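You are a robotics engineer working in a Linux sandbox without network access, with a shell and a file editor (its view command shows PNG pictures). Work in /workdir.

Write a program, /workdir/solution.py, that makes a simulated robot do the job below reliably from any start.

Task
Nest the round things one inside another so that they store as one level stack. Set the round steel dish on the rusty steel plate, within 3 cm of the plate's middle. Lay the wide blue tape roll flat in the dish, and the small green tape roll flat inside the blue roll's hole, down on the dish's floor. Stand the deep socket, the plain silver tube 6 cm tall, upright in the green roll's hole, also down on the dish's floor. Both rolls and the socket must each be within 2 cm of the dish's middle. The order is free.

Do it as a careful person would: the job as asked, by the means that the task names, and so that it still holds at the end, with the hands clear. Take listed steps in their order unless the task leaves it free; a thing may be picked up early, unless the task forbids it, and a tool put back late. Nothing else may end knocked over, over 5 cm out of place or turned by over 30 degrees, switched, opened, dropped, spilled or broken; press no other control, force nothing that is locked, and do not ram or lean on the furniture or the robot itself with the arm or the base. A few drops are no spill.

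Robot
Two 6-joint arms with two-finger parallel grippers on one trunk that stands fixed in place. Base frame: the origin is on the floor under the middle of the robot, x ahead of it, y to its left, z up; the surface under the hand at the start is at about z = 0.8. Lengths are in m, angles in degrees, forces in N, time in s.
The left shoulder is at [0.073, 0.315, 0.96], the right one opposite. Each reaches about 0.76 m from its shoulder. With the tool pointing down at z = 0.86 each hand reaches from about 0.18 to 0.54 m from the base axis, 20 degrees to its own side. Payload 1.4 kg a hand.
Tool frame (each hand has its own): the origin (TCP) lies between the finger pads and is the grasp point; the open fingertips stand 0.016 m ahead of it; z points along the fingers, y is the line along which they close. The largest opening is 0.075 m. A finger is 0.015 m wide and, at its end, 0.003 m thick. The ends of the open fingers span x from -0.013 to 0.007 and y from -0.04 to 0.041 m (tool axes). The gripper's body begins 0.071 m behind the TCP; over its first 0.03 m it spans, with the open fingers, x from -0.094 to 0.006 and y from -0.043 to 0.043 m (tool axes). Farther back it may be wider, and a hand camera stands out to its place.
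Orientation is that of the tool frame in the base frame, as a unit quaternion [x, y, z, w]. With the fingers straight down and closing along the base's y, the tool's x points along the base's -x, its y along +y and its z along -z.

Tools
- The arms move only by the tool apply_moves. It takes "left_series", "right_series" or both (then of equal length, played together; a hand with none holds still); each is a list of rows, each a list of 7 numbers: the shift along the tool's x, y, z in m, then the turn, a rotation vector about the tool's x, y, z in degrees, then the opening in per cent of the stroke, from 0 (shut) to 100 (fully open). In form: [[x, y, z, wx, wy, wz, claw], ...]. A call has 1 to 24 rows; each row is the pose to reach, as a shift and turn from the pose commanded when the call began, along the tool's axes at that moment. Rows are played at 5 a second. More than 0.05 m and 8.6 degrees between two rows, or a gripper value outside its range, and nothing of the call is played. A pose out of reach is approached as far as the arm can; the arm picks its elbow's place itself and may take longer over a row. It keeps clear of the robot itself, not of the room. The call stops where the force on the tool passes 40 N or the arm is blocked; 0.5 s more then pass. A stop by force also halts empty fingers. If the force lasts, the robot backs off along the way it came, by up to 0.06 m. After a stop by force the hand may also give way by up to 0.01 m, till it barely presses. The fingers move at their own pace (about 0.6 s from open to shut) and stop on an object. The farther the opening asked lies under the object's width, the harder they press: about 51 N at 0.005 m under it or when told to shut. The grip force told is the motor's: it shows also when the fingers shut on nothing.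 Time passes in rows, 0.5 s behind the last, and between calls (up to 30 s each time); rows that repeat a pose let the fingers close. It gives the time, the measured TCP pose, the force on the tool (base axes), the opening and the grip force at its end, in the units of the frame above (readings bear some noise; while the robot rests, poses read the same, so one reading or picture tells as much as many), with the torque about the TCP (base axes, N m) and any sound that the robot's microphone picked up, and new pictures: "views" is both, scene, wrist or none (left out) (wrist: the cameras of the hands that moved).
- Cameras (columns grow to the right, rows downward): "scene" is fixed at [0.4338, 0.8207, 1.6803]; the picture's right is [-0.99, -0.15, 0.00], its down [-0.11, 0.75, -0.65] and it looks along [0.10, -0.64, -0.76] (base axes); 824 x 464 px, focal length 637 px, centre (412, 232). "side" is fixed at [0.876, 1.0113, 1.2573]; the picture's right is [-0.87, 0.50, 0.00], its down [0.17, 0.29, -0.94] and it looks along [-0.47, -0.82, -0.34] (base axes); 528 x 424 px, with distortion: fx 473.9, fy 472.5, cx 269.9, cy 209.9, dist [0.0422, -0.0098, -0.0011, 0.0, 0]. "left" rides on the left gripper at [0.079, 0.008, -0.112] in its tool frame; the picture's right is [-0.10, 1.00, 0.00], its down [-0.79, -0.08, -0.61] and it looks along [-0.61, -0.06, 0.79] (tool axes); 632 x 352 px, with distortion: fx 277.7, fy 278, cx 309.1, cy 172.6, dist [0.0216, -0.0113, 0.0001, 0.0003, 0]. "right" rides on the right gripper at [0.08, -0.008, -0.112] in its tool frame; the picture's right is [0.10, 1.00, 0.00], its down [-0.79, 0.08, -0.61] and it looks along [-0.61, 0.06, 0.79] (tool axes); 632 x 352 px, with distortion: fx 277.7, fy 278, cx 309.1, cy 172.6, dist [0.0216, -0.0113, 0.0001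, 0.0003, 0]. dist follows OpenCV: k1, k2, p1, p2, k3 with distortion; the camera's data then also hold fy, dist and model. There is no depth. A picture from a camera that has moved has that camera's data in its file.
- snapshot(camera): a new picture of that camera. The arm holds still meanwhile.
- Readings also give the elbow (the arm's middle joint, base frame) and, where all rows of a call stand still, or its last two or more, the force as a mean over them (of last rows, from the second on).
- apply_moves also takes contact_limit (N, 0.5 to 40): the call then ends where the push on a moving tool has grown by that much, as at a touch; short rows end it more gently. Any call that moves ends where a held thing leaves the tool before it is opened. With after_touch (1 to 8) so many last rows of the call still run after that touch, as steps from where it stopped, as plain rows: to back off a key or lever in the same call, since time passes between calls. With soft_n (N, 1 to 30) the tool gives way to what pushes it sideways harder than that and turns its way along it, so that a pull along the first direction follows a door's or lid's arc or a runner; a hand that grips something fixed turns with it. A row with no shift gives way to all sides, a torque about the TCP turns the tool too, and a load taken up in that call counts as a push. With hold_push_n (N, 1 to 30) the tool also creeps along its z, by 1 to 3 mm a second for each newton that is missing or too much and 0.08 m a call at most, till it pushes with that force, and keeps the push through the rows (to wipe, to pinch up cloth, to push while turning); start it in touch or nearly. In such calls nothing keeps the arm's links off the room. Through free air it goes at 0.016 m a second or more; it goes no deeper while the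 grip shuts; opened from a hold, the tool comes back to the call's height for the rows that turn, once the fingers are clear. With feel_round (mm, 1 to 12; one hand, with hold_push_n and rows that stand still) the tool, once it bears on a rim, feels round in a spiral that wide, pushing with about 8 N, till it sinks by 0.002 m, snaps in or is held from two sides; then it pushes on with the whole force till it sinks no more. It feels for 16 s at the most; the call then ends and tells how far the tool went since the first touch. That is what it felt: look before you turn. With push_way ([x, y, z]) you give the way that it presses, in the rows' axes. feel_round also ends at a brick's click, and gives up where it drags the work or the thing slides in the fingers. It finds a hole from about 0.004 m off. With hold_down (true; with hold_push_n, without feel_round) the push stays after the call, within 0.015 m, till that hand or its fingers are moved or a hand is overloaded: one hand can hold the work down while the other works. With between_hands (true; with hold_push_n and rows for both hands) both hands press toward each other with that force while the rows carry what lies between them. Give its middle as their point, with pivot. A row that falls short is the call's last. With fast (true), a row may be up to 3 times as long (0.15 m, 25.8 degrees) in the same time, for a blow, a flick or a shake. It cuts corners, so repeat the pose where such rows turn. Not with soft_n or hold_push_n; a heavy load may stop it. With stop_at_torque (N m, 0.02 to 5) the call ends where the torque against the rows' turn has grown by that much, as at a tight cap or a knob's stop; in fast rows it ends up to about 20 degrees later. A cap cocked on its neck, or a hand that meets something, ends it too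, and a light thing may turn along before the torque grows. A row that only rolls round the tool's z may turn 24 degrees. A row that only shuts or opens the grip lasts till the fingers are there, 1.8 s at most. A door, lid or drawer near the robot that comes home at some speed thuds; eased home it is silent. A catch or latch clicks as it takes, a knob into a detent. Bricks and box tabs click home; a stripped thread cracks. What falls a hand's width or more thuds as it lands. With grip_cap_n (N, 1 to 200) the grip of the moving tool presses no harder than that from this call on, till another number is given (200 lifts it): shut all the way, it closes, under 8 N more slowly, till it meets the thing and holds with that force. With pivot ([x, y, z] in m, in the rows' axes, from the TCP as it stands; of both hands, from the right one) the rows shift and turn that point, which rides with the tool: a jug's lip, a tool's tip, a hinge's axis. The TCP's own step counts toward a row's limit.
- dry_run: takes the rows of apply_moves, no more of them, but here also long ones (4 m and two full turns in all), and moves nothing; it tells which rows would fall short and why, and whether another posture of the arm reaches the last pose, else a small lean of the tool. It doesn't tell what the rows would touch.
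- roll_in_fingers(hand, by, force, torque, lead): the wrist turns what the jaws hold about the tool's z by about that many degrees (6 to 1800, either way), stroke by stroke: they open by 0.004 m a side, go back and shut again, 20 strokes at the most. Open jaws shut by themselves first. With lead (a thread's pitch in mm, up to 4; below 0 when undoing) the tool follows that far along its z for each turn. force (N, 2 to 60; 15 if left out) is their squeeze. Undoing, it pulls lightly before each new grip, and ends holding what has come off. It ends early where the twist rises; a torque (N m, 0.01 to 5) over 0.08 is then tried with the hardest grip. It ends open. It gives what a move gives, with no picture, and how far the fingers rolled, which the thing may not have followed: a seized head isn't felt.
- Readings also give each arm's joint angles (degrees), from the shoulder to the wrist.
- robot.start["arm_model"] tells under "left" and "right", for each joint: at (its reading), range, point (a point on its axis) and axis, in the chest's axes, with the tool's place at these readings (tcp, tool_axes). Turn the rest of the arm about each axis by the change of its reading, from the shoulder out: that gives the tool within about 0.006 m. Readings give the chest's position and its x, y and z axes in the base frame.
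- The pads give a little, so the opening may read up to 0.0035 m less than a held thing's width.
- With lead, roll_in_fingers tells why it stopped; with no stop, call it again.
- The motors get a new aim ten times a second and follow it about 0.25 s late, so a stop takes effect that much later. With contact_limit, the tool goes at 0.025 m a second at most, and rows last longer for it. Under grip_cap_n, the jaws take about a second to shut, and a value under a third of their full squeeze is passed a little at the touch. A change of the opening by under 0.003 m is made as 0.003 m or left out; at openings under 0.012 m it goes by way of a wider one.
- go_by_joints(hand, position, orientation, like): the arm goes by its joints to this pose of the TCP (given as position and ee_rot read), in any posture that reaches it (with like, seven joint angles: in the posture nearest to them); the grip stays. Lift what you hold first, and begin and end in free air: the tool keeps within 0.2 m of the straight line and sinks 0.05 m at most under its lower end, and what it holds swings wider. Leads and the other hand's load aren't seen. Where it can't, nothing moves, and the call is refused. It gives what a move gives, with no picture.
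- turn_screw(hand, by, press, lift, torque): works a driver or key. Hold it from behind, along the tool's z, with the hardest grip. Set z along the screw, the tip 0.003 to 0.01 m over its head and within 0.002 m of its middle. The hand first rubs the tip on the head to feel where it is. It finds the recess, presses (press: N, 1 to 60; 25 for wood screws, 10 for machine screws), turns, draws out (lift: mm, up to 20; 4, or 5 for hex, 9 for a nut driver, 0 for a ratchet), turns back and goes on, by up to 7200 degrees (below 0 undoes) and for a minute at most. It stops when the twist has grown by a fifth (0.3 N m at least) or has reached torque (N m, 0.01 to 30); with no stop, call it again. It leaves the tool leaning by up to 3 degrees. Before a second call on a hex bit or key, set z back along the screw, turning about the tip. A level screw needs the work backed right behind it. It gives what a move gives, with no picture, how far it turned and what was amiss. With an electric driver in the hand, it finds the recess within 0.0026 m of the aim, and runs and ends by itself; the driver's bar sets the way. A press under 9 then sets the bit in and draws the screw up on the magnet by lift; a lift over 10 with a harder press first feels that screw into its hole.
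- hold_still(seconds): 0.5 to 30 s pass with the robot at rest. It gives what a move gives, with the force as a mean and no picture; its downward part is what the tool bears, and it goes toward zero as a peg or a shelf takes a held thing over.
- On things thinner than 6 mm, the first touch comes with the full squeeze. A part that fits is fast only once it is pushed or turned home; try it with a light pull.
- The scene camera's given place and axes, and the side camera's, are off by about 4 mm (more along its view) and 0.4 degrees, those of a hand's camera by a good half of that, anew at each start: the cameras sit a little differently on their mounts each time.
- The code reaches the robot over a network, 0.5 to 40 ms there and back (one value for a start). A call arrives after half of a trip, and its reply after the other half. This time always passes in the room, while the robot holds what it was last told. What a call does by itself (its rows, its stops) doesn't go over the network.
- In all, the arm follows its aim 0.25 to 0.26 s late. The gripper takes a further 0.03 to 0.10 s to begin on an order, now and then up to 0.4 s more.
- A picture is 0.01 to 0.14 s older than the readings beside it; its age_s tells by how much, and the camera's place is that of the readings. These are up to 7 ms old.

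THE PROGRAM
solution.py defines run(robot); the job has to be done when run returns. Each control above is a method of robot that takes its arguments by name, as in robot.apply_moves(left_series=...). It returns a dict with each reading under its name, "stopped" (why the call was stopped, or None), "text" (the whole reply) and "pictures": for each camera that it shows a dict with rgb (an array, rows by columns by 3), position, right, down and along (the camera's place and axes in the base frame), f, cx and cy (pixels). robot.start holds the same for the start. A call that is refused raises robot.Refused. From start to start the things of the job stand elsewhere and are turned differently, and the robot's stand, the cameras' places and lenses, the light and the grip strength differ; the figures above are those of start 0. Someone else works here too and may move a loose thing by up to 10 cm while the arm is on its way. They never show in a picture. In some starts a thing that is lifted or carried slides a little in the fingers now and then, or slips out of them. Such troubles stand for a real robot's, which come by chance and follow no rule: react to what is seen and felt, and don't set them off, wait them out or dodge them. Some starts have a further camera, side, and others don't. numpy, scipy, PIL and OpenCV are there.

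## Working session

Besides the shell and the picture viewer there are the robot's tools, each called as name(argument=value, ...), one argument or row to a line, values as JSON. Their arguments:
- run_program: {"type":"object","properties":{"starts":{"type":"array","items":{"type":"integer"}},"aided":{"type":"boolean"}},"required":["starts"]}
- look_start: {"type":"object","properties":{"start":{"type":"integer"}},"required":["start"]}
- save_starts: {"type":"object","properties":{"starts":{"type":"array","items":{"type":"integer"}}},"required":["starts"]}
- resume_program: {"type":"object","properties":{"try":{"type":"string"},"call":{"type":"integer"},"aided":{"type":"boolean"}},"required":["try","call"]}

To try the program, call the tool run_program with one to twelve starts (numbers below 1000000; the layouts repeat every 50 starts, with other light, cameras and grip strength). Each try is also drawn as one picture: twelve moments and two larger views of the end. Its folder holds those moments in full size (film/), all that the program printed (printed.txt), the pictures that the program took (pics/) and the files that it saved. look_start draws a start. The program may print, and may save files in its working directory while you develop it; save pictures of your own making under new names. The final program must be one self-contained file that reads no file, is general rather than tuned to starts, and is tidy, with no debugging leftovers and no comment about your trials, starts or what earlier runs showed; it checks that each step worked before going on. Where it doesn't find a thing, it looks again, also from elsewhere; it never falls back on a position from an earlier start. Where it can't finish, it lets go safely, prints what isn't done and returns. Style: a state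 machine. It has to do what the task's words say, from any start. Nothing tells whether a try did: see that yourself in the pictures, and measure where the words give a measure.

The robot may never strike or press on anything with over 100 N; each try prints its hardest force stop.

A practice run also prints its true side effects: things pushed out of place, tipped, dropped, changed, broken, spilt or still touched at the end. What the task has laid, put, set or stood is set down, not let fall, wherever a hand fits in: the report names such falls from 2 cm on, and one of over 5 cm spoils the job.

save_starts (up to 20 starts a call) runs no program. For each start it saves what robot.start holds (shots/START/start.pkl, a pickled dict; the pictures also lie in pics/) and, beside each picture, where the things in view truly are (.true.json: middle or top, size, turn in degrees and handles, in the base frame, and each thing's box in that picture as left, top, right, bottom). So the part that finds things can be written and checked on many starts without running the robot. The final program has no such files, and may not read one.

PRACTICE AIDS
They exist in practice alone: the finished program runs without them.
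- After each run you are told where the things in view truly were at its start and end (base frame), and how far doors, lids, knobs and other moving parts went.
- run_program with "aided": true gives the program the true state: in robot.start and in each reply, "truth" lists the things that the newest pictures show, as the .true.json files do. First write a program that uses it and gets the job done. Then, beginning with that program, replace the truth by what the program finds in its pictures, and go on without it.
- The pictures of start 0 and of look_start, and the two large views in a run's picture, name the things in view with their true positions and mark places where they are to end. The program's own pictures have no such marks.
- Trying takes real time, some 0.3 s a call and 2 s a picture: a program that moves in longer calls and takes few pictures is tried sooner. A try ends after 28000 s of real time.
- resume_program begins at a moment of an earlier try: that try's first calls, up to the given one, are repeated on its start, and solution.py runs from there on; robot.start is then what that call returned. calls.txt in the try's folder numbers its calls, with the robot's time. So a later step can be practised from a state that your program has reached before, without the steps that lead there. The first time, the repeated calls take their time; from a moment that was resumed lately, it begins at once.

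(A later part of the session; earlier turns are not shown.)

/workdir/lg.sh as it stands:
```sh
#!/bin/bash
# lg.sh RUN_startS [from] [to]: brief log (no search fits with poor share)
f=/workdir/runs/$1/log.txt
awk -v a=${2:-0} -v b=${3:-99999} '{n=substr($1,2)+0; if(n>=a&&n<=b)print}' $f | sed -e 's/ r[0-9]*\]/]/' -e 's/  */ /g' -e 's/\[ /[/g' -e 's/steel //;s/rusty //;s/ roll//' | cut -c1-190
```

```bash
cd /workdir && cat src/e_scene.py
```

```text
# ---------------------------------------------------------------- what stands where

ORDER = (DISH, GREEN, BLUE, SOCKET)
NEST = {DISH: PLATE, GREEN: DISH, BLUE: GREEN, SOCKET: GREEN}
LEEWAY = {DISH: 0.017, GREEN: 0.01, BLUE: 0.011, SOCKET: 0.009}    # from the middle of the nest
SHELF = TABLE + 0.164    # what the things in the box stand on
PARKED = np.array([-30, -18, 120, 58, 90, 0.0])
OTHER_HAND = Round("other hand", 0.14, 0.0, 0.4)


class Scene:
    """The furniture and the things of the job, as last measured."""

    def __init__(self, arms, carton):
        self.arms = arms
        self.edge = carton[0, 3] - CARTON.length / 2 - 0.3    # of the bench, on the robot's side
        self.furniture = {CARTON: carton, PLANK: shift(-0.01, 0.85, 0) @ shift(carton[:3, 3])}
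        self.poses = {}
        self.riders = {}         # the dish's contents in its frame, while its own pose is unknown
        self.unpacked = False    # whether the socket has left the box

    def standing(self, *without):
        loads = [entry for arm in self.arms for entry in arm.held()]
        return [entry for entry in [*self.furniture.items(), *self.poses.items(), *loads] if entry[0] not in without]

    def obstacles(self, arm, *without):
        other, = (candidate for candidate in self.arms if candidate is not arm)
        return [(BENCH, shift(self.edge - 0.012 + BENCH.length / 2, 0, 0)), (STAND, shift(-0.04, 0, 0)),
                (CLUTTER, self.furniture[CARTON] @ shift((CARTON.length - CLUTTER.length) / 2, 0, 0)),
                (OTHER_HAND, shift(*other.frames(PARKED)[4][:2, 3], 0.9)),
                *self.standing(*without, *(shape for shape, _ in arm.held()))]

    def room(self, points, *without):
        return np.min([shape.distance(carry(inverse(pose), points)) for shape, pose in self.standing(*without)], 0)

    def top(self, shape):
        return carry(self.poses[shape], shape.height * UP)

    def boxed(self, pose):
        return CARTON.distance(carry(inverse(self.furniture[CARTON]), pose[:3, 3])) < 0

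    def free_spots(self, shape):
        """Places on the bench with room round a thing, each with the cost of being near others or the edge."""
        x, y = np.meshgrid(self.edge + shape.outer + np.arange(0.04, 0.3, 0.025), np.arange(-0.3, 0.46, 0.05))
        spots = np.c_[x.ravel(), y.ravel(), np.full(x.size, TABLE)]
        room = self.room(spots + 0.02 * UP, shape) - shape.outer
        costs = 0.1 / (spots[:, 0] - self.edge) + 0.1 / np.maximum(room, 0.01)
        return zip(shift(spots[room > 0.045]), costs[room > 0.045])

    # ---- the stack

    def contents(self):
        return [shape for shape in ORDER[1:] if {shape, DISH} <= self.poses.keys()
                and apart(self.poses[shape], self.poses[DISH]) < DISH.floor_radius]

    def on_floor(self, point):
        """The pose of a thing that stands on the dish's floor under a point."""
        dish = self.poses[DISH]
        return dish @ shift(*carry(inverse(dish), point)[:2], DISH.floor)

    def seat(self, shape):
        """Where a thing belongs. The blue roll has to clear both the green one and the dish's wall."""
        nest = self.poses[NEST[shape]]
        if shape is DISH:
            return shift(carry(nest, PLATE.height * UP))
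        middle = 0.7 * nest[:3, 3] + 0.3 * self.poses[DISH][:3, 3] if shape is BLUE else nest[:3, 3]
        return shift(self.on_floor(middle)[:3, 3])

    def in_nest(self, shape):
        """Whether a thing lies level, all the way down and near the middle of its nest."""
        if not {shape, DISH, NEST[shape]} <= self.poses.keys():
            return False
        pose = self.poses[shape]
        covered = set(self.contents()) & set(ORDER[ORDER.index(shape) + 1:])
        return (apart(pose, self.poses[NEST[shape]]) < LEEWAY[shape] * (1.6 if covered else 1) and slope(pose) < 5
                and abs(pose[2, 3] - self.seat(shape)[2, 3]) < 0.008
                and (shape is DISH or apart(pose, self.poses[DISH]) < 0.02))

    # ---- measuring

    def forget(self, shape):
        for other in self.contents() if shape is DISH else ():
            self.riders[other] = inverse(self.poses[DISH]) @ self.poses.pop(other)
        self.poses.pop(shape, None)
        self.riders.pop(shape, None)

    def put(self, shape, pose):
        """Notes the pose of a thing. What is in the dish goes with it."""
        self.forget(shape)
        self.poses[shape] = pose = raised(pose, max(0.0, TABLE - pose[2, 3]))
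        while shape is DISH and self.riders:
            other, lie = self.riders.popitem()
            self.poses[other] = pose @ lie

    def rested(self, shape):
        """The pose of a thing, levelled and at the nearest height at which it can rest."""
        pose = self.poses[shape]
        if shape in self.contents():
            return self.on_floor(pose[:3, 3])
        base = min((TABLE, TABLE + PLATE.height, SHELF), key=lambda height: abs(height - pose[2, 3]))
        return shift(*pose[:2, 3], base) @ turn("z", np.degrees(np.arctan2(pose[1, 0], pose[0, 0])))

    def measure_stack(self, view):
        """Measures the dish, its contents and the plate anew. Returns what the view bears out and what it denies."""
        seen, missed = set(), set()
        for shape in (DISH, *self.contents(), PLATE):
            if shape in self.poses:
                if DISH in seen and shape is not PLATE:
                    found = fit(shape, self.on_floor(self.poses[shape][:3, 3]), view, self.standing(shape), SEATED)
                else:
                    found = fit_resting(shape, self.rested(shape), view, self.standing(shape))
                if found.share > 0.72 and found.shown > 0.18:
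                    self.put(shape, found.pose)
                    seen.add(shape)
                elif found.share < 0.5 and found.shown > 0.15:
                    missed.add(shape)
        return seen, missed

    def haunts(self, shape):
        """Where a thing may rest: the height, and the middle and half size of the area."""
        yield TABLE, np.array([self.edge + 0.3, 0.05]), np.array([0.33, 0.55])
        if shape is SOCKET and not self.unpacked:
            yield SHELF, self.furniture[CARTON][:2, 3] - [0.09, 0], np.array([0.09, 0.15])
        if shape is not PLATE and PLATE in self.poses:
            yield TABLE + PLATE.height, self.poses[PLATE][:2, 3], np.array([0.09, 0.09])
        if shape in ORDER[1:] and DISH in self.poses:
            yield self.poses[DISH][2, 3] + DISH.floor, self.poses[DISH][:2, 3], np.array([0.06, 0.06])

    def areas(self, shape, near):
        """The heights at which a thing may rest, each with the area to search: all of it, or that near a point."""
        reach = 0.13 if shape is SOCKET else 0.2
        for base, middle, half in self.haunts(shape):
            low, high = middle - half, middle + half
            if near is not None:
                low, high = np.maximum(low, near[:2] - reach), np.minimum(high, near[:2] + reach)
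            if (low < high).all():
                yield base, np.c_[low - shape.reach, high + shape.reach]

    def verify(self, shape, guess, view):
        found = fit_resting(shape, guess, view, self.standing(shape))
        return found if found.share > 0.75 and found.shown > (0.18 if shape is PLATE else 0.25) else None

    def search(self, shape, view, near=None):
        """The best match for a level thing in a view."""
        best, merit = None, 0
        for base, area in self.areas(shape, near):
            for score, guess in propose(shape, view, area, base, self.standing(shape)):
                possible = base == SHELF or self.room(guess[:3, 3] + 0.01 * UP, PLATE, *ORDER) > 0
                found = possible and self.verify(shape, guess, view)
                if found and score * found.share ** 2 > merit:
                    best, merit = found, score * found.share ** 2
        return best

    def search_under_dish(self, view):
        """The best match for the plate under the dish, which hides its rust."""
        guesses = shift(*self.poses[DISH][:2, 3], TABLE) @ turn("z", np.arange(0, 180, 10))
        fits = filter(None, (self.verify(PLATE, guess, view) for guess in guesses))
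        return max(fits, key=lambda found: found.share ** 3 * found.shown, default=None)

    def spot_fallen(self, view, near=None):
        """Searches a view for the socket on its side, which keeps the way round that it had; tells whether it is found."""
        for area in [area for base, area in self.areas(SOCKET, near) if base == TABLE and self.unpacked]:
            for pose in propose_fallen(view, area, self.standing(SOCKET)):
                axis = carry(pose, np.linspace(0.1, 0.9, 5)[:, None] * SOCKET.height * UP)
                if self.room(axis - 0.006 * UP, SOCKET).min() > 0.004 and axis[2, 0] > self.edge:
                    turned = pose[:3, 2] @ self.poses.get(SOCKET, pose)[:3, 2] < 0
                    self.put(SOCKET, pose @ END_OVER_END if turned else pose)
                    return True
        return False

    def spot(self, shape, views):
        """Searches views for a thing of which no pose is known; tells whether it is found."""
        for view in views:
            found = shape not in self.poses and self.search(shape, view)
            if found:
                self.put(shape, found.pose)
            elif shape is SOCKET and shape not in self.poses:
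                self.spot_fallen(view)
        return shape in self.poses

    def sight(self, shape, view, near):
        """Measures a thing where it was, or else near a point; tells whether it is there."""
        lying = shape is SOCKET and shape in self.poses and fallen(self.poses[shape])
        if lying and self.spot_fallen(view, near):
            return True
        found = shape in self.poses and not lying and self.verify(shape, self.rested(shape), view)
        found = found or self.search(shape, view, near)
        if not found and shape is PLATE and DISH in self.poses and self.poses[DISH][2, 3] > TABLE + 0.006:
            found = self.search_under_dish(view)
        if not found and shape in self.poses and shape in ORDER[:3]:
            askew = fit_widely(shape, self.poses[shape], view, self.standing(shape), LOOSE)
            found = askew.share > 0.8 and askew.shown > 0.4 and askew
        if found:
            self.put(shape, found.pose)
        return bool(found) or (shape is SOCKET and not lying and self.spot_fallen(view, near))

    def outlooks(self, arm, middle):
        """Postures from which to see one stretch of the bench from many sides, each moved as little as will free it."""
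        changes = np.array(grid((-1, 0, 1), (-2, -1, 0, 1, 2), (-1, 0, 1), (-1, 0, 1), (0, 1)))
        for wanted in ((0.15, 0.14, 0, 10), (0.15, 0.06, -40, 0), (0.17, 0.06, -35, 30), (0.18, 0.02, 0, 35),
                       (0.17, 0, 35, 30), (0.15, 0, 40, 0), (0.15, -0.04, 0, 0), (0.15, -0.14, 0, 15)):
            x, y, swing, tilt, distance = (changes.T * [0.03, 0.05, 18, 12, 0.04] + [*wanted, 0.25]).T
            points = np.stack(np.broadcast_arrays(self.edge + x, middle - arm.sign * y, TABLE))
            joints = arm.joints_for(viewpoints(points.T, aimed(arm.heading(points) - arm.sign * swing, tilt), distance))
            clear = np.isfinite(arm.strain(joints)) & (arm.clearance(joints, self.obstacles(arm), STROKE) > 0.03)
            if clear.any():
                yield joints[clear][([1, 0.8, 2, 1.5, 1.2] @ changes ** 2)[clear].argmin()]

    def lookouts(self, arm, point, size):
        """Postures for a look at a point, the best first and each well apart from those before."""
        if arm.load:
            lie = arm.load[1]
            orientations = turn("z", np.arange(0, 360, 10)) @ inverse(lie) @ shift(lie[:3, 3])
            aside = np.copysign(0.09, lie[1, 3])
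        else:
            swing, tilt, roll = grid(np.arange(-45, 46, 15), np.arange(0, 81, 10), (-90, -45, 0, 45, 90))
            orientations, aside = aimed(arm.heading(point) + swing, tilt, roll), 0.0
        which, distance = grid(np.arange(len(orientations)), 0.17 + size + np.array([0, 0.04, 0.1]))
        tools = viewpoints(point, orientations[which], distance) @ shift(0, aside, 0)
        joints, eyes = arm.joints_for(tools), carry(tools, [CAMERA])[:, 0]
        slant = np.degrees(np.arccos(unit(eyes - point)[:, 2]))
        costs = arm.strain(joints) + (np.maximum(slant - 25, 0) / 20) ** 2 + 12 * distance
        taken = []
        for k in np.argsort(costs)[:np.isfinite(costs).sum()]:
            if all(np.linalg.norm(eyes[k] - eye) > 0.08 for eye in taken) and not any(
                    shape.hides(carry(inverse(pose), [point]), carry(inverse(pose), eyes[k]), 0.003)[0]
                    for shape, pose in self.furniture.items()
            ) and arm.clearance(joints[k], self.obstacles(arm), STROKE) > 0.025:
                taken.append(eyes[k])
                yield joints[k]
```

```bash
cd /workdir && sed -n 1,290p src/f_job.py
```

```text
# ---------------------------------------------------------------- the job

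ROUNDS = 10      # of planning for each thing
SETBACKS = 12    # after which the job is given up; a vain search counts as several


class State(Enum):
    SURVEY = auto()
    CHOOSE = auto()
    PLAN = auto()
    DRAG = auto()
    GRASP = auto()
    PLACE = auto()
    SEEK = auto()
    CHECK = auto()
    RECOVER = auto()
    FINISH = auto()
    END = auto()


@dataclass
class Transfer:
    cost: float
    arm: Arm
    grasp: Grasp
    pick: np.ndarray           # the turn about the thing's axis at which it is taken
    spot: np.ndarray = None    # where it is set down for a new grasp, if not in its nest
    attempts: int = 0          # at setting it down


class Job:
    def __init__(self, robot):
        self.robot = robot
        self.arms = [Arm(robot, side) for side in ("left", "right")]
        self.scene = self.thing = self.transfer = None
        self.surveyed = False
        self.seen_by = {}    # the arm whose camera last measured each thing
        self.nested = set()
        self.rounds = dict.fromkeys(ORDER, 0)
        self.setbacks = 0

    def run(self):
        state = State.SURVEY
        while state is not State.END:
            try:
                state = getattr(self, state.name.lower())()
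            except (Setback, self.robot.Refused) as trouble:
                print(f"{state.name.lower()}: {trouble}")
                self.setbacks += 1
                overdue = self.setbacks - SETBACKS
                state = State.RECOVER if overdue < 4 else State.FINISH if overdue < 7 else State.END
        left = [shape.name for shape in ORDER if shape not in self.nested]
        print("Not in place: " + ", ".join(left) if left else "All four things are nested on the plate.")

    # ---- moving

    def go(self, posture, opening=None):
        if opening is not None and not self.arm.load:
            self.arm.opening = opening
        if not self.arm.travel(posture, self.scene.obstacles(self.arm)):
            raise Setback(f"no clear way for the {self.arm.side} arm")

    def park(self, arm):
        self.arm = arm
        if np.abs(arm.joints - PARKED).max() > 5:
            self.go(PARKED)

    def take_up(self, arm):
        """Makes an arm the working one and has the other out of its way."""
        for other in self.arms:
            if other is not arm:
                self.park(other)
        self.arm = arm

    def let_go(self, pose):
        """Opens the fingers and notes where the thing is left."""
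        self.arm.load, self.seen_by[self.thing] = None, None
        self.scene.put(self.thing, pose)
        if self.thing is SOCKET:
            self.scene.unpacked = not self.scene.boxed(pose)
        self.arm.grip(self.transfer.grasp.release)

    # ---- looking

    def fixed_views(self):
        return [View(self.robot.snapshot(camera=name)["pictures"][name])
                for name in ("scene", "side") if name in self.robot.start["pictures"]]

    def visit(self, postures, count):
        """Yields the views from so many of the postures, passing over those to which there is no clear way."""
        arm = self.arm
        if not arm.load:
            arm.opening = STROKE
        reached = (posture for posture in itertools.islice(postures, count + 3)
                   if arm.travel(posture, self.scene.obstacles(arm)))
        for _ in itertools.islice(reached, count):
            yield arm.view()

    def looks(self, point, size, count):
        return self.visit(self.scene.lookouts(self.arm, point, size), count)

    def sight(self, shape, view, near):
        there = self.scene.sight(shape, view, near)
        self.seen_by[shape] = self.arm if there else None
        return there

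    def clues(self, shape):
        """Points to look at for a thing, and how often: where it was, where the fixed cameras have it, all over."""
        scene = self.scene
        in_box = [carry(scene.furniture[CARTON], [-0.11, y, CARTON.height + 0.015])
                  for y in (0.11, -0.05) if shape is SOCKET and not scene.unpacked]
        if shape in scene.poses:
            yield scene.top(shape), 2
        elif in_box:
            yield in_box[0], 2
        if shape is PLATE and DISH in scene.poses and scene.poses[DISH][2, 3] > TABLE + 0.006:
            scene.forget(shape)
            yield scene.poses[DISH][:3, 3], 3
        if not self.arm.load:
            self.park(self.arm)
        for view in self.fixed_views():
            scene.forget(shape)
            if scene.spot(shape, [view]):
                yield scene.top(shape), 2
        on_bench = [np.array([scene.edge + x, y, TABLE + 0.02])
                    for x, y in ((0.15, 0.3), (0.38, 0.3), (0.15, 0.1), (0.15, -0.1), (0.15, -0.3), (0.15, 0.5))]
        for point in on_bench + in_box:
            scene.forget(shape)
            yield point, 1
        scene.forget(shape)

    def locate(self, shape, arm=None):
        """Looks for a thing with a hand's camera till it is found, and has a second look if it is off to a side."""
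        for point, count in self.clues(shape):
            self.take_up(arm or self.arms[int(point[1] < -0.08 and point[2] < SHELF)])
            for _ in range(3):
                if not any(self.sight(shape, view, point) for view in self.looks(point, shape.reach, count)):
                    break
                aim, point, count = point, self.scene.top(shape), 2
                if np.linalg.norm(point - aim) < 0.05:
                    return
        self.setbacks += SETBACKS // 3
        raise Setback(f"the {shape.name} is not to be found")

    def find_bore(self):
        """Looks along the fallen socket to tell its open end from its closed one, and returns its pose."""
        scene, arm, pose = self.scene, self.arm, self.scene.poses[SOCKET]
        middle = carry(pose, SOCKET.height / 2 * UP)
        postures = (posture for posture in scene.lookouts(arm, middle, SOCKET.reach)
                    if abs(facing(pose, carry(arm.tool_at(posture), CAMERA))) > 0.52)
        for view in self.visit(postures, 2):
            if scene.spot_fallen(view, middle):
                ends = [scene.poses[SOCKET], scene.poses[SOCKET] @ END_OVER_END]
                away, toward = sorted(ends, key=lambda end: facing(end, view.eye))
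                scene.put(SOCKET, toward if shows_bore(view, toward) else away)
                return scene.poses[SOCKET]
        raise Setback("the ends of the fallen socket are not to be told apart")

    def confirm(self, pose):
        """Measures the thing from close by; tells whether it is still about where the plan has it."""
        if not self.sight(self.thing, self.arm.view(), pose[:3, 3]):
            return False
        change = difference(self.scene.poses[self.thing], pose)
        return np.linalg.norm(change[:3]) < 0.015 and np.linalg.norm(change[3:]) < 10

    def inspect(self, view):
        """Measures how the thing lies in the fingers; tells whether it is seen there."""
        arm = self.arm
        (thing, pose), = arm.held()
        axes, pad, solids = np.kron(np.eye(2), arm.tool[:3, :3]), carry(arm.tool, PAD), self.scene.standing(thing)
        found = fit(thing, pose, view, solids, axes * [0.002, 0.001, 0.002, 2, 1.5, 1.5], about=pad)
        if found.share < 0.8 or found.strayed > 3:
            swing = [1.5, 2, 1.5] if thing is SOCKET else [4, 7, 3]
            slid = fit_widely(thing, raised(pose, -0.006), view, solids, axes * [0.006, 0.001, 0.008, *swing], pad)
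            found = slid if slid.share > found.share + 0.05 or found.strayed > 3 else found
        seen = found.share > 0.6 and found.shown > 0.2
        if seen:
            arm.load = thing, inverse(arm.tool) @ found.pose
        return seen

    def holding(self):
        """Whether the thing is in the fingers. The dish's wall is too thin for their opening to tell."""
        arm = self.arm
        return abs(arm.width - self.transfer.grasp.width) < 0.006 and (self.inspect(arm.view()) or self.thing is not DISH)

    def calibrate(self, arm, middle):
        """Looks at the bench from several sides and corrects the arm's readings by its grain."""
        self.take_up(arm)
        scene, pictures, postures = self.scene, [], []
        for view in self.visit(scene.outlooks(arm, middle), 8):
            pictures.append(view.picture)
            postures.append(arm.joints)
        arm.find_fingers(pictures)
        views = [arm.view(*entry) for entry in zip(pictures, postures)]
        grains = [grain(view, scene.standing()) for view in views]
        matches = {(i, j): match(grains[i], grains[j]) for i, j in itertools.combinations(range(len(views)), 2)}
        if sum(len(pairs) > 0 for pairs in matches.values()) < 4:
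            raise Setback(f"the {arm.side} hand sees too little of the bench")
        arm.calibrate(np.array(postures), np.array([view.eye for view in views]), matches)
        return [arm.view(*entry) for entry in zip(pictures, postures)]

    # ---- planning

    def neighbours(self, pose):
        """The parts of the stack among which the fingers have to work at a pose."""
        poses = self.scene.poses
        if DISH in poses and apart(pose, poses[DISH]) < DISH.floor_radius:
            return DISH, PLATE, *self.scene.contents()
        return (PLATE,) if pose[2, 3] > TABLE + 0.008 and not fallen(pose) else ()

    def holds(self, arm, pose):
        """The grasps that an arm can have on the thing at a pose, each with its cost and turn; the best first."""
        scene, thing, near, holds = self.scene, self.thing, self.neighbours(pose), []
        solids = scene.obstacles(arm, thing, *near)
        if thing is DISH and BLUE in near:
            solids.append((replace(BLUE, outer=BLUE.outer - 0.004), scene.poses[BLUE]))
        for grasp in rim_grasps(pose) if scene.boxed(pose) else side_grasps() if fallen(pose) else grasps(thing):
            if set(near) - {thing, PLATE}:
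                grasp = replace(grasp, opening=grasp.release)
            cost, pick = best_turn(arm, pose, grasp, grasp.exit, solids)
            if np.isfinite(cost):
                holds.append((cost + grasp.cost, grasp, pick))
        return sorted(holds, key=lambda hold: hold[0])

    def landing(self, arm, goal, grasp):
        """The cost of setting the thing down at a goal with a grasp, and the best turn for that."""
        solids = self.scene.obstacles(arm, self.thing, *self.neighbours(goal))
        return best_turn(arm, raised(goal, 0.003), grasp, HOVER * UP, solids)

    def direct(self, pose):
        """The best transfer of the thing from a pose into its nest."""
        seat = self.scene.seat(self.thing)
        ways = [Transfer(cost + self.landing(arm, seat, grasp)[0], arm, grasp, pick)
                for arm in self.arms for cost, grasp, pick in self.holds(arm, pose)]
        return min((way for way in ways if np.isfinite(way.cost)), key=lambda way: way.cost, default=None)

    def stopovers(self, arm, pose, cost, grasp, pick, lie=np.eye(4)):
        """Transfers to free spots on the bench."""
        for spot, risk in self.scene.free_spots(self.thing):
            more = self.landing(arm, spot @ lie, grasp)[0] + risk + 3 * apart(spot, pose)
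            if np.isfinite(more):
                yield Transfer(cost + more, arm, grasp, pick, spot @ lie)

    def staged(self, pose):
        """The best transfer of the thing to a spot from which it can be put into its nest."""
        ways = [way for arm in self.arms for hold in self.holds(arm, pose)[:None if fallen(pose) else 3]
                for way in self.stopovers(arm, pose, *hold)]
        return next((way for way in sorted(ways, key=lambda way: way.cost)[:40] if self.direct(way.spot)), None)

    def relaid(self, pose):
        """The best transfer of the fallen socket to a spot and heading from which it can be stood up."""
        lies = shift(0, 0, SOCKET.outer) @ turn("z", np.arange(0, 360, 45)) @ TOPPLE
        ways = [way for arm in self.arms for hold in self.holds(arm, pose)[:2] for lie in lies
                for way in self.stopovers(arm, pose, *hold, lie)]
        return next((way for way in sorted(ways, key=lambda way: way.cost)[:60:4] if self.staged(way.spot)), None)

    def as_held(self):
        return replace(self.transfer.grasp, tool=inverse(self.arm.load[1]))

    def goal(self):
        """Where the thing is to go. The blue roll leaves more room on the side of the fingers."""
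        if self.transfer.spot is not None:
            return self.transfer.spot
        aside = 0.0025 * unit((self.arm.tool - self.arm.held()[0][1])[:3, 3] * [1, 1, 0])
        return shift(aside * (self.thing is BLUE)) @ self.scene.seat(self.thing)

    def hooks(self, arm, pose):
        """Tool poses, from the thing's place, in which the shut fingers reach into it; the best first."""
        swing, tilt, roll, inset = grid(range(-30, 31, 10), range(26, 63, 4), range(-90, 91, 15), (0.025, 0.015))
        tips = turn("z", arm.heading(pose[:3, 3]) + swing) @ shift(inset - self.thing.inner, 0, self.thing.height - 0.01)
        hooks = tips @ aimed(0, tilt, roll) @ shift(0.001, 0, -0.016)
        joints = arm.joints_for(shift(pose[:3, 3]) @ hooks)
        costs = arm.strain(joints) + (tilt / 25) ** 2 - 400 * inset
        clear = arm.clearance(joints, self.scene.obstacles(arm, self.thing), 0.0) > 0.004
        return [hooks[k] for k in np.argsort(costs) if clear[k] and np.isfinite(costs[k])][:30]

    def pulls(self, arm, pose):
        """Clear ways along which to draw the thing, each with the cost of the grasp at its end."""
        for length, veer in itertools.product((0.06, 0.1, 0.14, 0.19), (0, -20, 20)):
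            way = carry(turn("z", arm.heading(pose[:3, 3]) + veer), [-length, 0, 0])
            path = pose[:3, 3] + np.linspace(0.25, 1, 4)[:, None] * way
            if self.scene.room(path, self.thing).min() > self.thing.outer + 0.01:
                for cost, _, _ in self.holds(arm, shift(0.8 * way) @ pose)[:1]:
                    yield cost + 20 * length, arm, way

    # ---- the states
```

```bash
cd /workdir && sed -n 290,520p src/f_job.py; cat devhooks.py br.sh
```

```text
    def survey(self):
        left, right = self.arms
        for arm in self.arms:
            arm.anchor()
            if self.scene is None:
                arm.follow([np.r_[arm.joints[0], PARKED[1:]], PARKED])
            else:
                self.park(arm)
        views = self.fixed_views()
        carton = find_carton(views)
        if carton is None:
            raise Setback("the cardboard box is not to be seen")
        self.scene = scene = Scene(self.arms, carton)
        glance = right.picture(), right.joints
        pail = scene.furniture[PAIL] = find_pail([views[0], right.view(*glance)], scene.standing())
        for shape in (BLUE, GREEN, DISH, PLATE):
            scene.spot(shape, views)
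        scene.furniture[PAIL] = shift(0.09 * unit((right.base - pail[:3, 3]) * [1, 1, 0])) @ pail
        close = self.calibrate(right, -0.12)
        scene.furniture[PAIL] = find_pail([views[0], right.view(*glance), *close[:2]], scene.standing(PAIL))
        close += self.calibrate(left, 0.2)
        for shape in (BLUE, GREEN, DISH, PLATE):
            scene.spot(shape, close)
        self.surveyed = True
        return State.CHOOSE

    def choose(self):
        waiting = [shape for shape in ORDER if shape not in self.nested]
        if not waiting or self.setbacks >= SETBACKS or self.rounds[waiting[0]] >= ROUNDS:
            return State.FINISH
        self.thing = waiting[0]
        self.rounds[self.thing] += 1
        return State.PLAN

    def plan(self):
        scene, thing, nest = self.scene, self.thing, NEST[self.thing]
        for shape in (*([] if thing is DISH else [DISH]), nest, thing):
            if not self.seen_by.get(shape) or shape not in scene.poses:
                self.locate(shape)
        if scene.in_nest(thing):
            self.nested.add(thing)
            return State.CHOOSE
        pose = scene.poses[thing]
        if fallen(pose):
            pose = self.find_bore()
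            self.transfer = self.staged(pose) or self.relaid(pose)
        else:
            self.transfer = (None if scene.boxed(pose) else self.direct(pose)) or self.staged(pose)
        if not self.transfer:
            return State.DRAG
        self.take_up(self.transfer.arm)
        if thing is DISH and self.seen_by[nest] is not self.arm:
            self.locate(nest, self.arm)
        if scene.boxed(pose) and self.seen_by[thing] is not self.arm:
            self.locate(thing, self.arm)
        return State.GRASP

    def drag(self):
        """Hooks the shut fingers into a thing that is out of reach and draws it to where it can be grasped."""
        scene, thing = self.scene, self.thing
        pose = scene.poses[thing]
        pulls = [pull for arm in self.arms for pull in self.pulls(arm, pose)] if thing is not SOCKET else []
        for _, arm, way in sorted(pulls, key=lambda pull: pull[0]):
            path = shift(pose[:3, 3] + np.linspace(0, 1, 5)[:, None] * way)
            for hook in self.hooks(arm, pose):
                joints = arm.joints_for(np.concatenate([path, raised(path[[0, -1]], 0.03)]) @ hook)
                if np.isfinite(arm.strain(joints)).all() \
                        and arm.clearance(joints, scene.obstacles(arm, thing), 0.0).min() > 0.003:
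                    self.pull(arm, hook, way)
                    return State.CHOOSE
        raise Setback(f"no grasp fits the {thing.name} where it is")

    def pull(self, arm, hook, way):
        poses, thing = self.scene.poses, self.thing
        self.take_up(arm)
        self.go(arm.joints_for(raised(shift(poses[thing][:3, 3]) @ hook, 0.03)), 0.0)
        if self.confirm(poses[thing]):
            tool = shift(poses[thing][:3, 3]) @ hook
            arm.settle(raised(tool, 0.016))
            arm.glide(tool)
            for part in (0.33, 0.67, 1):
                arm.glide(shift(part * way) @ tool, free=False)
            arm.settle(shift(0.96 * way + 0.035 * UP) @ tool, 0.005, (1, 1, 1))
            self.scene.put(thing, shift(way) @ poses[thing])
            self.seen_by[thing] = None

    def grasp(self):
        scene, thing, arm, grasp = self.scene, self.thing, self.arm, self.transfer.grasp
        hold, pose = self.transfer.pick @ grasp.tool, scene.poses[thing]
        back = edgewise(pose @ hold, grasp.exit)
        self.go(arm.joints_for(shift(back) @ pose @ hold), grasp.opening)
        if not scene.boxed(pose) and not self.confirm(pose):
            return State.CHOOSE
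        tool = scene.poses[thing] @ hold
        arm.settle(shift(0.55 * back) @ tool)
        arm.glide(tool)
        arm.settle(tool, 0.0015)
        if arm.miss(tool) > 0.006:
            raise Setback(f"the fingers do not get round the {thing.name}")
        arm.grip(0.0)
        if abs(arm.width - grasp.width) > 0.006:
            raise Setback(f"the fingers closed to {arm.width} m, not on the {thing.name}")
        scene.forget(thing)
        arm.load = thing, inverse(hold)
        arm.glide(shift(grasp.exit) @ arm.tool)
        arm.settle(shift(grasp.exit) @ tool, 0.006, (1, 1, 1))
        if not self.holding():
            raise Setback(f"the {thing.name} is not in the fingers")
        return State.PLACE

    def place(self):
        scene, thing, arm, transfer = self.scene, self.thing, self.arm, self.transfer
        nest = NEST[thing] if transfer.spot is None else None
        transfer.attempts += 1
        cost, put = self.landing(arm, self.goal(), self.as_held())
        if not np.isfinite(cost):
            raise Setback(f"the {thing.name} cannot be set down as it is held")

        def tool(height):
            return raised(self.goal(), height) @ put @ inverse(arm.load[1])

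        self.go(arm.joints_for(tool(HOVER)))
        borne_out = not nest or transfer.attempts > 1
        for height in (HOVER, 0.03):
            arm.settle(tool(height), 0.003)
            view = arm.view()
            self.inspect(view)
            seen, missed = scene.measure_stack(view) if nest else ((), ())
            borne_out = nest in seen or (borne_out and nest not in missed)
            if nest in missed:
                break
        if not borne_out:
            arm.glide(tool(HOVER))
            return State.SEEK
        if nest and thing is not DISH:
            arm.settle(tool(0.025), 0.0012, (1, 1, 0.3))
        arm.glide(tool(0.006), 0.006)
        if arm.tool[2, 3] < tool(0.012)[2, 3]:
            arm.settle(tool(0.005), 0.002, (1, 1, 0))
        arm.glide(tool(-0.002 if nest else -0.005), 0.004, free=False)
        seen = self.inspect(arm.view())
        (_, pose), = arm.held()
        down = pose[2, 3] < self.goal()[2, 3] + 0.009 and abs(slope(pose) - slope(self.goal())) < 9
        if not down and (nest or (seen and transfer.attempts < 5)):
            raise Setback(f"the {thing.name} does not go down level")
        arm.relax()
        self.let_go(pose)
        above = shift(edgewise(arm.tool, HOVER * UP)) @ arm.tool
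        arm.glide(above, 0.008)
        arm.settle(above, 0.012, (1, 1, 1))
        return State.CHECK

    def seek(self):
        """Looks for the nest with the load in hand. If the stack has been moved, the load has to wait on the bench."""
        base = PLATE if self.thing is DISH else DISH
        before = self.scene.poses[base]
        self.locate(base, self.arm)
        if self.transfer.attempts >= 3 or (base is DISH and apart(before, self.scene.poses[base]) > 0.008):
            self.set_aside()
        return State.PLACE

    def set_aside(self):
        ways = self.stopovers(self.arm, self.arm.tool, 0.0, self.as_held(), self.transfer.pick)
        self.transfer.spot = min(ways, key=lambda way: way.cost, default=self.transfer).spot

    def check(self):
        """Looks at the stack from up to three sides and notes what is well nested."""
        scene = self.scene
        expected, self.nested = self.nested | set(filter(scene.in_nest, ORDER)), set()
        if not expected:
            return State.CHOOSE
        if DISH not in scene.poses:
            self.locate(DISH)
        point = scene.top(DISH)
        for view in self.looks(point, DISH.outer - 0.03, 3):
            if self.sight(DISH, view, point):
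                seen, missed = scene.measure_stack(view)
                doubts = (expected - seen) | (missed & {PLATE})
                if doubts:
                    lost = {shape for shape in (*ORDER, PLATE) if shape in doubts and not scene.sight(shape, view, point)}
                    seen = scene.measure_stack(view)[0] - ({DISH} if PLATE in lost else set())
                self.nested |= {shape for shape in seen & expected if scene.in_nest(shape)}
            if self.nested == expected:
                break
        for shape in expected:
            self.seen_by[shape] = self.arm if shape in self.nested else None
        if DISH not in self.nested:
            self.seen_by[PLATE] = None
        return State.CHOOSE

    def recover(self):
        """Frees the hand, finds out whether it still holds the thing and picks the way on."""
        arm, scene, transfer = self.arm, self.scene, self.transfer
        if not self.surveyed:
            return State.SURVEY if self.setbacks < 3 else State.FINISH
        arm.grip(arm.opening if arm.load or arm.opening > 0 else arm.width + 0.008)
        if arm.load and not self.holding():
            (_, pose), = arm.held()
            self.let_go(shift(*pose[:2, 3], SHELF if scene.boxed(raised(pose, -0.08)) else TABLE))
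        if arm.clearance(arm.joints, scene.obstacles(arm)) < 0.012:
            arm.glide(raised(arm.tool, HOVER))
        arm.anchor()
        self.seen_by.clear()
        if not arm.load:
            return State.CHECK
        if transfer.attempts >= 2 or self.setbacks >= SETBACKS or NEST[self.thing] not in scene.poses:
            self.set_aside()
        return State.PLACE

    def unload(self):
        """Lowers the load onto whatever is under it and lets go."""
        arm = self.arm
        for _ in range(6):
            skin = carry(arm.held()[0][1], self.thing.skin())
            gap = min(skin[:, 2].min() - TABLE, self.scene.room(skin, self.thing).min())
            arm.glide(raised(arm.tool, -max(gap, 0)), free=False)
        arm.relax()
        self.let_go(arm.held()[0][1])
        arm.glide(raised(arm.tool, HOVER))

    def finish(self):
        if self.arm.load:
            self.unload()
        for arm in self.arms if self.scene else ():
            self.park(arm)
        return State.END


def run(robot):
    Job(robot).run()

# ======== dev hooks
import time as _time, pickle as _pk, traceback as _tb
np.set_printoptions(precision=1,suppress=True,linewidth=200)
_T0=_time.time();_S={'t':0,'n':0,'pic':0,'truth':{}};_FITS=[]
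_NAMES={'steel plate':PLATE,'steel parts dish':DISH,'masking tape':BLUE,'insulating tape':GREEN,'deep socket':SOCKET}
_LOG=open('log.txt','w')
def _p(*a): print(f"[{_S['n']} t{_S['t']:.0f} r{_time.time()-_T0:.0f}]",*a,flush=True,file=_LOG)
_print=print
def print(*a,**k):
    if 'file' not in k: _p('!!',*a)
    _print(*a,**k)
def _truth(d):
    for t in d.get('truth') or []:
        if t['name'] in _NAMES:
            k=_NAMES[t['name']];o=_S['truth'].get(k);_S['truth'][k]=t;j=_S.get('job')
            if o and j and not (j.arm.load and j.thing is k) and (np.linalg.norm(np.subtract(o['centre'],t['centre']))>.02 or abs(o['tilt']-t['tilt'])>15): _p('MOVED',k.name,np.array(o['centre'])*1000,np.array(t['centre'])*1000,'yaw',o['yaw'],t['yaw'],'tilt',t['tilt'])
class _Robot:
    def __init__(s,r): s.r=r;s.start=r.start;s.Refused=r.Refused;_truth(r.start)
    def __getattr__(s,k):
        def call(**kw):
            d=getattr(s.r,k)(**kw);_S['n']+=1;_S['t']=d.get('t',_S['t']);_truth(d)
            for p in (d.get('pictures') or {}).values(): p['id']=_S['n']
            if d.get('stopped'): _p('STOP',d['stopped'])
            return d
        return call
def _wrap(cls,name,after=None,before=None):
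    f=getattr(cls,name)
    def g(s,*a,**k):
        if before: before(s,*a,**k)
        r=f(s,*a,**k)
        if after: after(s,r,*a,**k)
        return r
    setattr(cls,name,g)
for _st in State:
    if _st is not State.END: _wrap(Job,_st.name.lower(),before=lambda s,n=_st.name:_p('==',n,s.thing.name if s.thing else ''))
def _tilt(T): return round(float(np.degrees(np.arccos(np.clip(-T[2,2],-1,1)))))
def _plan(s,r):
    t=s.transfer
    if t: _p('plan',t.arm.side,'cost %.1f'%t.cost,'tilt',_tilt(t.grasp.tool),'spot',None if t.spot is None else t.spot[:2,3]*1000,'q',t.arm.joints_for(s.scene.poses[s.thing]@t.pick@t.grasp.tool))
_wrap(Job,'plan',_plan)
_wrap(Job,'calibrate',lambda s,r,arm,m:_p('cal',arm.side,'views',len(r),'bias',arm.bias,'mount',difference(arm.mount,np.eye(4))[:3]*1000,'edge %.0f'%(s.scene.edge*1000)))
def _gl(s,r,tool,*a,**k):
    if VERBOSE: _p('  glide',s.side,tool[:3,3]*1000,'err',difference(s.tool,tool)*np.r_[[1000]*3,[1]*3],'sag',s.sag)
_wrap(Arm,'glide',_gl)
_wrap(Arm,'settle',lambda s,r,tool,*a:_p('  settled',tool[:3,3]*1000,'err',difference(s.tool,tool)*np.r_[[1000]*3,[1]*3]))
_wrap(Arm,'grip',lambda s,r,o:_p('  grip',o,'width',s.width))
_wrap(Arm,'travel',lambda s,r,g,*a:_p('  travel',s.side,s.tool[:3,3]*1000,'tilt',_tilt(s.tool),'dq',s.joints-g))
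_fit=fit
_fitw=fit_widely
def fit(*a,**k):
    r=_fit(*a,**k)
    return r if _S.get('wide') else _note(r,'fit',*a)
_fitr=fit_resting
def fit_resting(*a):
    _S['wide']=1;r=_fitr(*a);_S['wide']=0
    return _note(r,'fit',*a,RESTING)
def fit_widely(*a):
    _S['wide']=1;r=_fitw(*a);_S['wide']=0
    return _note(r,'wide',*a)
def _note(r,kind,shape,guess,view,solids,spread,*a):
    if isinstance(shape,Fingers): return r
    views=[view];kind='seat' if spread is SEATED else 'hand' if kind=='fit' and spread is not RESTING else kind
    c=carry(r.pose,[0,0,shape.height/2]);t=_S['truth'].get(shape);pid=[v.picture.get('id',0) for v in views]
    _p('    '+kind,shape.name,pid,'at',r.pose[:3,3]*1000,'slope %.1f share %.2f shown %.2f'%(slope(r.pose),r.share,r.shown),'moved',(r.pose[:3,3]-guess[:3,3])*1000,*(('TRUE err',(c-t['centre'])*1000,t['tilt']) if t else ()))
    _FITS.append(dict(kind=kind,args=a,name=shape.name,guess=guess,spread=spread,pose=r.pose,share=r.share,shown=r.shown,truth=t,solids=[(s.name,p) for s,p in solids],
        views=[dict(id=v.picture.get('id',0),pose=v.pose,free=np.packbits(v.free>0),cam={k:x for k,x in v.picture.items() if k!='rgb'}) for v in views]))
    for v in views: _PICS.setdefault((v.picture.get('id',0),v.picture['rgb'].shape),v.picture['rgb'])
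    return r
_wrap(Job,'survey',lambda s,r:_p('furniture',{k.name:v[:2,3]*1000 for k,v in s.scene.furniture.items()}))
_wrap(Job,'check',lambda s,r:_p('nested',[k.name for k in ORDER if k in s.nested]))
_wrap(Job,'run',before=lambda s:_S.update(job=s))
_PLAY=[];_CAL=[]
_wrap(Arm,'play',lambda s,r,aims:_PLAY[-1].update(q1=s.joints),lambda s,aims:_PLAY.append(dict(side=s.side,q0=s.joints,a0=s.aim,aims=np.array(aims),sag=s.sag,load=s.load and s.load[0].name,n=_S['n'])))
_wrap(Arm,'view',lambda s,r,picture=None,joints=None:(_CAL.append((s.side,r.picture['id'],s.joints if joints is None else joints,s.width,{k:x for k,x in r.picture.items() if k!='rgb'},dict(_S['truth']))),_PICS.setdefault((r.picture['id'],r.picture['rgb'].shape),r.picture['rgb'])))
_PICS={};VERBOSE=False
_run=run
def run(robot):
    try: _run(_Robot(robot))
    except Exception: print(_tb.format_exc())
    _pk.dump((_PLAY,[(*c[:5],{k.name:v for k,v in c[5].items()}) for c in _CAL]),open('play.pkl','wb'))
    _LOG.close();_pk.dump((_FITS,{k:cv2.imencode('.png',v)[1] for k,v in _PICS.items()}),open('fits.pkl','wb'))
#!/bin/bash
# br.sh RUN from to [pattern]: very brief log
./lg.sh $1 ${2:-0} ${3:-9999} | grep -E "${4:-==|plan |!!|STOP|nested|MOVED}" | sed -e 's/moved \[[^]]*\]//;s/ t[0-9]*\]/]/;s/TRUE err/E/;s/share /s/;s/shown /v/;s/slope /sl/;s/  */ /g' | cut -c1-130
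```

```bash
cd /workdir && cat lg.sh; ./br.sh 019_start121 0 9999 "==|plan |!!|STOP|nested|MOVED|settled" | sed -n 1,70p; cat x_settle.py
```

```text
#!/bin/bash
# lg.sh RUN_startS [from] [to]: brief log (no search fits with poor share)
f=/workdir/runs/$1/log.txt
awk -v a=${2:-0} -v b=${3:-99999} '{n=substr($1,2)+0; if(n>=a&&n<=b)print}' $f | sed -e 's/ r[0-9]*\]/]/' -e 's/  */ /g' -e 's/\[ /[/g' -e 's/steel //;s/rusty //;s/ roll//' | cut -c1-190
[0] == SURVEY 
[14] MOVED blue [496. -186. 812.] [548. -239. 812.] yaw -1.0 -5.0 tilt 0
[43] == CHOOSE 
[43] == PLAN dish
[47] plan left cost 2.5 tilt 22 spot None q [-16.6 23.8 109.2 21.2 80.6 22.6]
[47] == GRASP dish
[50] settled [463.8 376.1 861.3] err [-0.9 0.1 -1.4 -0.4 0.1 0.4]
[51] settled [467.5 370.7 838.5] err [-0.2 0.7 -0.4 -0. 0.3 -0. ]
[54] settled [467.5 370.7 883.5] err [-2. 3.6 -3.5 1.1 1.2 0.4]
[55] == PLACE dish
[57] settled [512.8 136. 899.4] err [1. 1.3 -1.4 0.6 -0.1 -0.1]
[59] settled [513.8 133.6 880.9] err [-1.7 1.6 -2.6 0.7 0.2 0. ]
[62] settled [513.6 133.5 856. ] err [-0.7 0.6 -1.8 0. 0.1 -0.3]
[67] settled [510.9 146.4 892.1] err [0.1 0. -2. 0.2 0.1 -0.2]
[67] == CHECK dish
[70] nested ['dish']
[70] == CHOOSE dish
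[70] == PLAN green
[72] plan left cost 6.8 tilt 40 spot None q [2.5 63.7 48.9 22.3 98.3 10.2]
[72] == GRASP green
[80] settled [711.5 289. 844.5] err [-1.4 0.5 -1.5 -0.2 0.5 0.1]
[86] settled [711.5 289. 819.7] err [-3.4 1.1 -5.1 -0. 0.9 0.2]
[86] !! grasp: the fingers do not get round the green
[86] == RECOVER green
[89] == CHECK green
[92] nested ['dish']
[92] == CHOOSE green
[92] == PLAN green
[94] plan left cost 6.8 tilt 40 spot None q [2.5 63.9 48.4 22.5 98.3 10.3]
[94] == GRASP green
[102] settled [710.5 289.1 844.5] err [-3.2 1.4 -11.4 0. 0.9 -0. ]
[108] settled [710.5 289.1 819.8] err [3.4 1. 9.8 -0.2 -1.1 -0.3]
[108] !! grasp: the fingers do not get round the green
[108] == RECOVER green
[111] == CHECK green
[114] nested ['dish']
[114] == CHOOSE green
[114] == PLAN green
[116] plan left cost 6.8 tilt 40 spot None q [2.5 63.9 48.5 22.5 98.3 10.4]
[116] == GRASP green
[124] settled [710.5 289.3 844.5] err [2.7 -0.2 11.6 -0.2 -1. 0.1]
[126] settled [710.5 289.3 819.8] err [0.3 0.3 1.3 0.1 -0. -0.2]
[131] settled [710.5 289.3 864.8] err [-1.3 -1.5 -2.9 0. 0.3 -0.2]
[132] == PLACE green
[134] settled [524. 68.7 896.3] err [0.6 1. 1.1 -0.3 -0.2 -0.2]
[136] settled [522.8 66.7 879.9] err [-0.3 -0.5 -0.3 0.3 0.3 0.3]
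[138] settled [521.3 65.6 873.9] err [-0.8 0.1 -0.5 -0. 0.1 0.1]
[139] settled [521.3 65.6 853.9] err [0.1 -1. 1.5 -0.2 0.2 -0.1]
[144] settled [522.7 64.7 894.8] err [-0.5 -0.2 0.3 0.1 -0. -0.1]
[144] == CHECK green
[146] nested ['dish', 'green']
[146] == CHOOSE green
[146] == PLAN blue
[152] plan right cost 4.9 tilt 35 spot None q [12.2 35.6 99.1 12.4 88.8 -2.2]
[152] == GRASP blue
[157] settled [529.6 -194.9 848.6] err [0.6 -0.7 1.9 0.1 0. -0.2]
[160] settled [529.6 -194.9 823.8] err [-0.3 -0.8 -0.8 -0.5 0. -0. ]
[163] settled [529.6 -194.9 868.8] err [-0.4 0.9 -1. 0.2 0.2 0.1]
[164] == PLACE blue
[166] settled [487.4 89.6 898. ] err [1.2 -0.5 0.7 -0.3 0. -0. ]
[168] settled [487.8 89.7 883.2] err [-0.7 0.8 -0. 0.2 -0.1 0.1]
[170] == SEEK blue
[172] == PLACE blue
[173] settled [484.9 93.7 896.2] err [0.1 1. 1.5 -0. -0.1 -0. ]
[175] settled [485.4 98.2 879.6] err [-1.1 0.7 -2.6 -0.1 0.3 0.2]
[179] settled [481.9 97.5 875.8] err [0.4 0.9 0.9 0.4 -0.1 -0.2]
[180] settled [481.9 97.5 855.8] err [-0.9 -0.1 2.8 0.2 -0.4 0.5]
[185] settled [483.3 97. 896.6] err [0.1 -0.1 -2.9 -0.1 0.2 -0.1]
[185] == CHECK blue
[188] nested ['dish', 'green', 'blue roll']

def run(robot):
    global FRICTION,LEARNING
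    j=Job(robot);arm=j.arms[0];arm.anchor();arm.follow([np.r_[arm.joints[0],PARKED[1:]],PARKED]);rng=np.random.default_rng(1)
    sets=[([.2,.75,.6,.4,.35,.3],.6),([.2,.62,.33,.22,.2,.22],.5),([.2,.62,.33,.22,.2,.22],.25),([.2,.6,.22,.1,.12,.15],.4),([.2,.68,.45,.25,.22,.22],.3)];res={}
    for r,tilt in ((.65,40),(.62,35),(.56,30),(.42,15),(.64,40),(.5,20)):
        for k,(f,l) in enumerate(sets):
            FRICTION,LEARNING=np.array(f),l;h=rng.uniform(3,8)
            T=shift(arm.base*[1,1,0]+[0,0,.875])@turn('z',h)@shift(r-(.015 if r>.6 else 0),0,0)@aimed(0,tilt)
            arm.follow([arm.joints_for(shift(-.04,0,.04)@T)]);arm.sag=np.zeros(6);arm.follow([arm.joints_for(shift(-.005,.003,.022)@T)])
            for tool in (T,raised(T,-.025)):
                e=[]
                for _ in range(6):
                    arm.glide(tool);e.append((arm.tool-tool)[:3,3]*1000)
                    if arm.miss(tool,(1,1,.5))<.0015: break
                res.setdefault((k,r>.6),[]).append((len(e),np.linalg.norm(e[-1]),np.abs(np.array(e)[:,2]).max(),np.linalg.norm(e[0])))
    for k in sorted(res): a=np.array(res[k]);print(k,'glides %.1f final %.1f worst z %.1f first %.1f'%tuple(a.mean(0)),'max final %.1f z %.1f'%tuple(a.max(0)[1:3]))
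```

```bash
cd /workdir && cat lag.py; cat hb.py; ls runs | tail -30
```

```text
import pickle,glob,numpy as np
np.set_printoptions(precision=2,suppress=True,linewidth=200)
R=[]
for f in sorted(glob.glob('runs/01[679]*/play.pkl')):
    P,_=pickle.load(open(f,'rb'));rows=[]
    for p in P:
        if 'q1' not in p or p['load']: continue
        A=np.vstack([p['a0'],p['aims']]);d=p['q1']-p['q0'];mono=(np.diff(A,axis=0)*np.sign(d)>-.02).all(0)
        rows.append(np.r_[d,p['aims'][-1]-p['q1'],mono,p['q1']])
    rows=np.array(rows);R.append(rows);o=[]
    for j in (1,2,3):
        d,lag,m=rows[:,j],rows[:,6+j],rows[:,12+j]>0
        for lo,hi in ((.3,3),(3,99)):
            k=m&(abs(d)>lo)&(abs(d)<hi)
            o.append('%5.2f'%((np.median(lag[k&(d>0)])-np.median(lag[k&(d<0)]))/2) if (k&(d>0)).any() and (k&(d<0)).any() else '  -  ')
        o.append('|')
    print(f[5:-9].ljust(13),*o)
R=np.vstack(R)
for j in range(6):
    d,lag,m=R[:,j],R[:,6+j],R[:,12+j]>0
    print('J%d'%(j+1),end=' ')
    for lo,hi in ((.15,.5),(.5,1),(1,2),(2,4),(4,10),(10,99)):
        k=m&(abs(d)>lo)&(abs(d)<hi);print('%.2f±%.2f(%d)'%(np.mean((lag*np.sign(d))[k]),np.std((lag*np.sign(d))[k]),k.sum()),end='  ')
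    print()
for lo,hi in ((0,50),(50,70),(70,100),(100,150)):
    k=(R[:,14]>0)&(abs(R[:,2])>.3)&(abs(R[:,2])<4)&(R[:,20]>lo)&(R[:,20]<hi);x=(R[:,8]*np.sign(R[:,2]))[k]
    k2=(R[:,13]>0)&(abs(R[:,1])>.3)&(abs(R[:,1])<4)&(R[:,20]>lo)&(R[:,20]<hi);y=(R[:,7]*np.sign(R[:,1]))[k2]
    print('J3 at',lo,hi,'small moves: J3 lag %.2f±%.2f(%d) J2 lag %.2f±%.2f'%(x.mean(),x.std(),len(x),y.mean(),y.std()))
import pickle,numpy as np,core as C,sys
np.set_printoptions(precision=0,suppress=True,linewidth=200)
P,_=pickle.load(open('runs/%s/play.pkl'%sys.argv[1],'rb'))
for p in P:
    if int(sys.argv[2])<=p['n']<=int(sys.argv[3]):
        L=C.Linkage(p['side']);print(p['n'],p['q0'],p.get('q1'))
        for a in p['aims'][::2]:
            f=L.frames(a);w=f[4][:3,3]-L.base
            print('    ',a,'wrist',w*100,'tcp',f[5][:3,3]*100,'elbow',f[2][:3,3]*100)
015_start59
015_start60
015_start78
016_start16
016_start52
016_start56
016_start62
016_start69
016_start70
016_start76
016_start88
017_start53
017_start60
017_start67
017_start69
017_start72
017_start81
018_start60
019_start104
019_start107
019_start108
019_start111
019_start114
019_start115
019_start118
019_start121
019_start127
019_start60
020_start111
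020_start115
```

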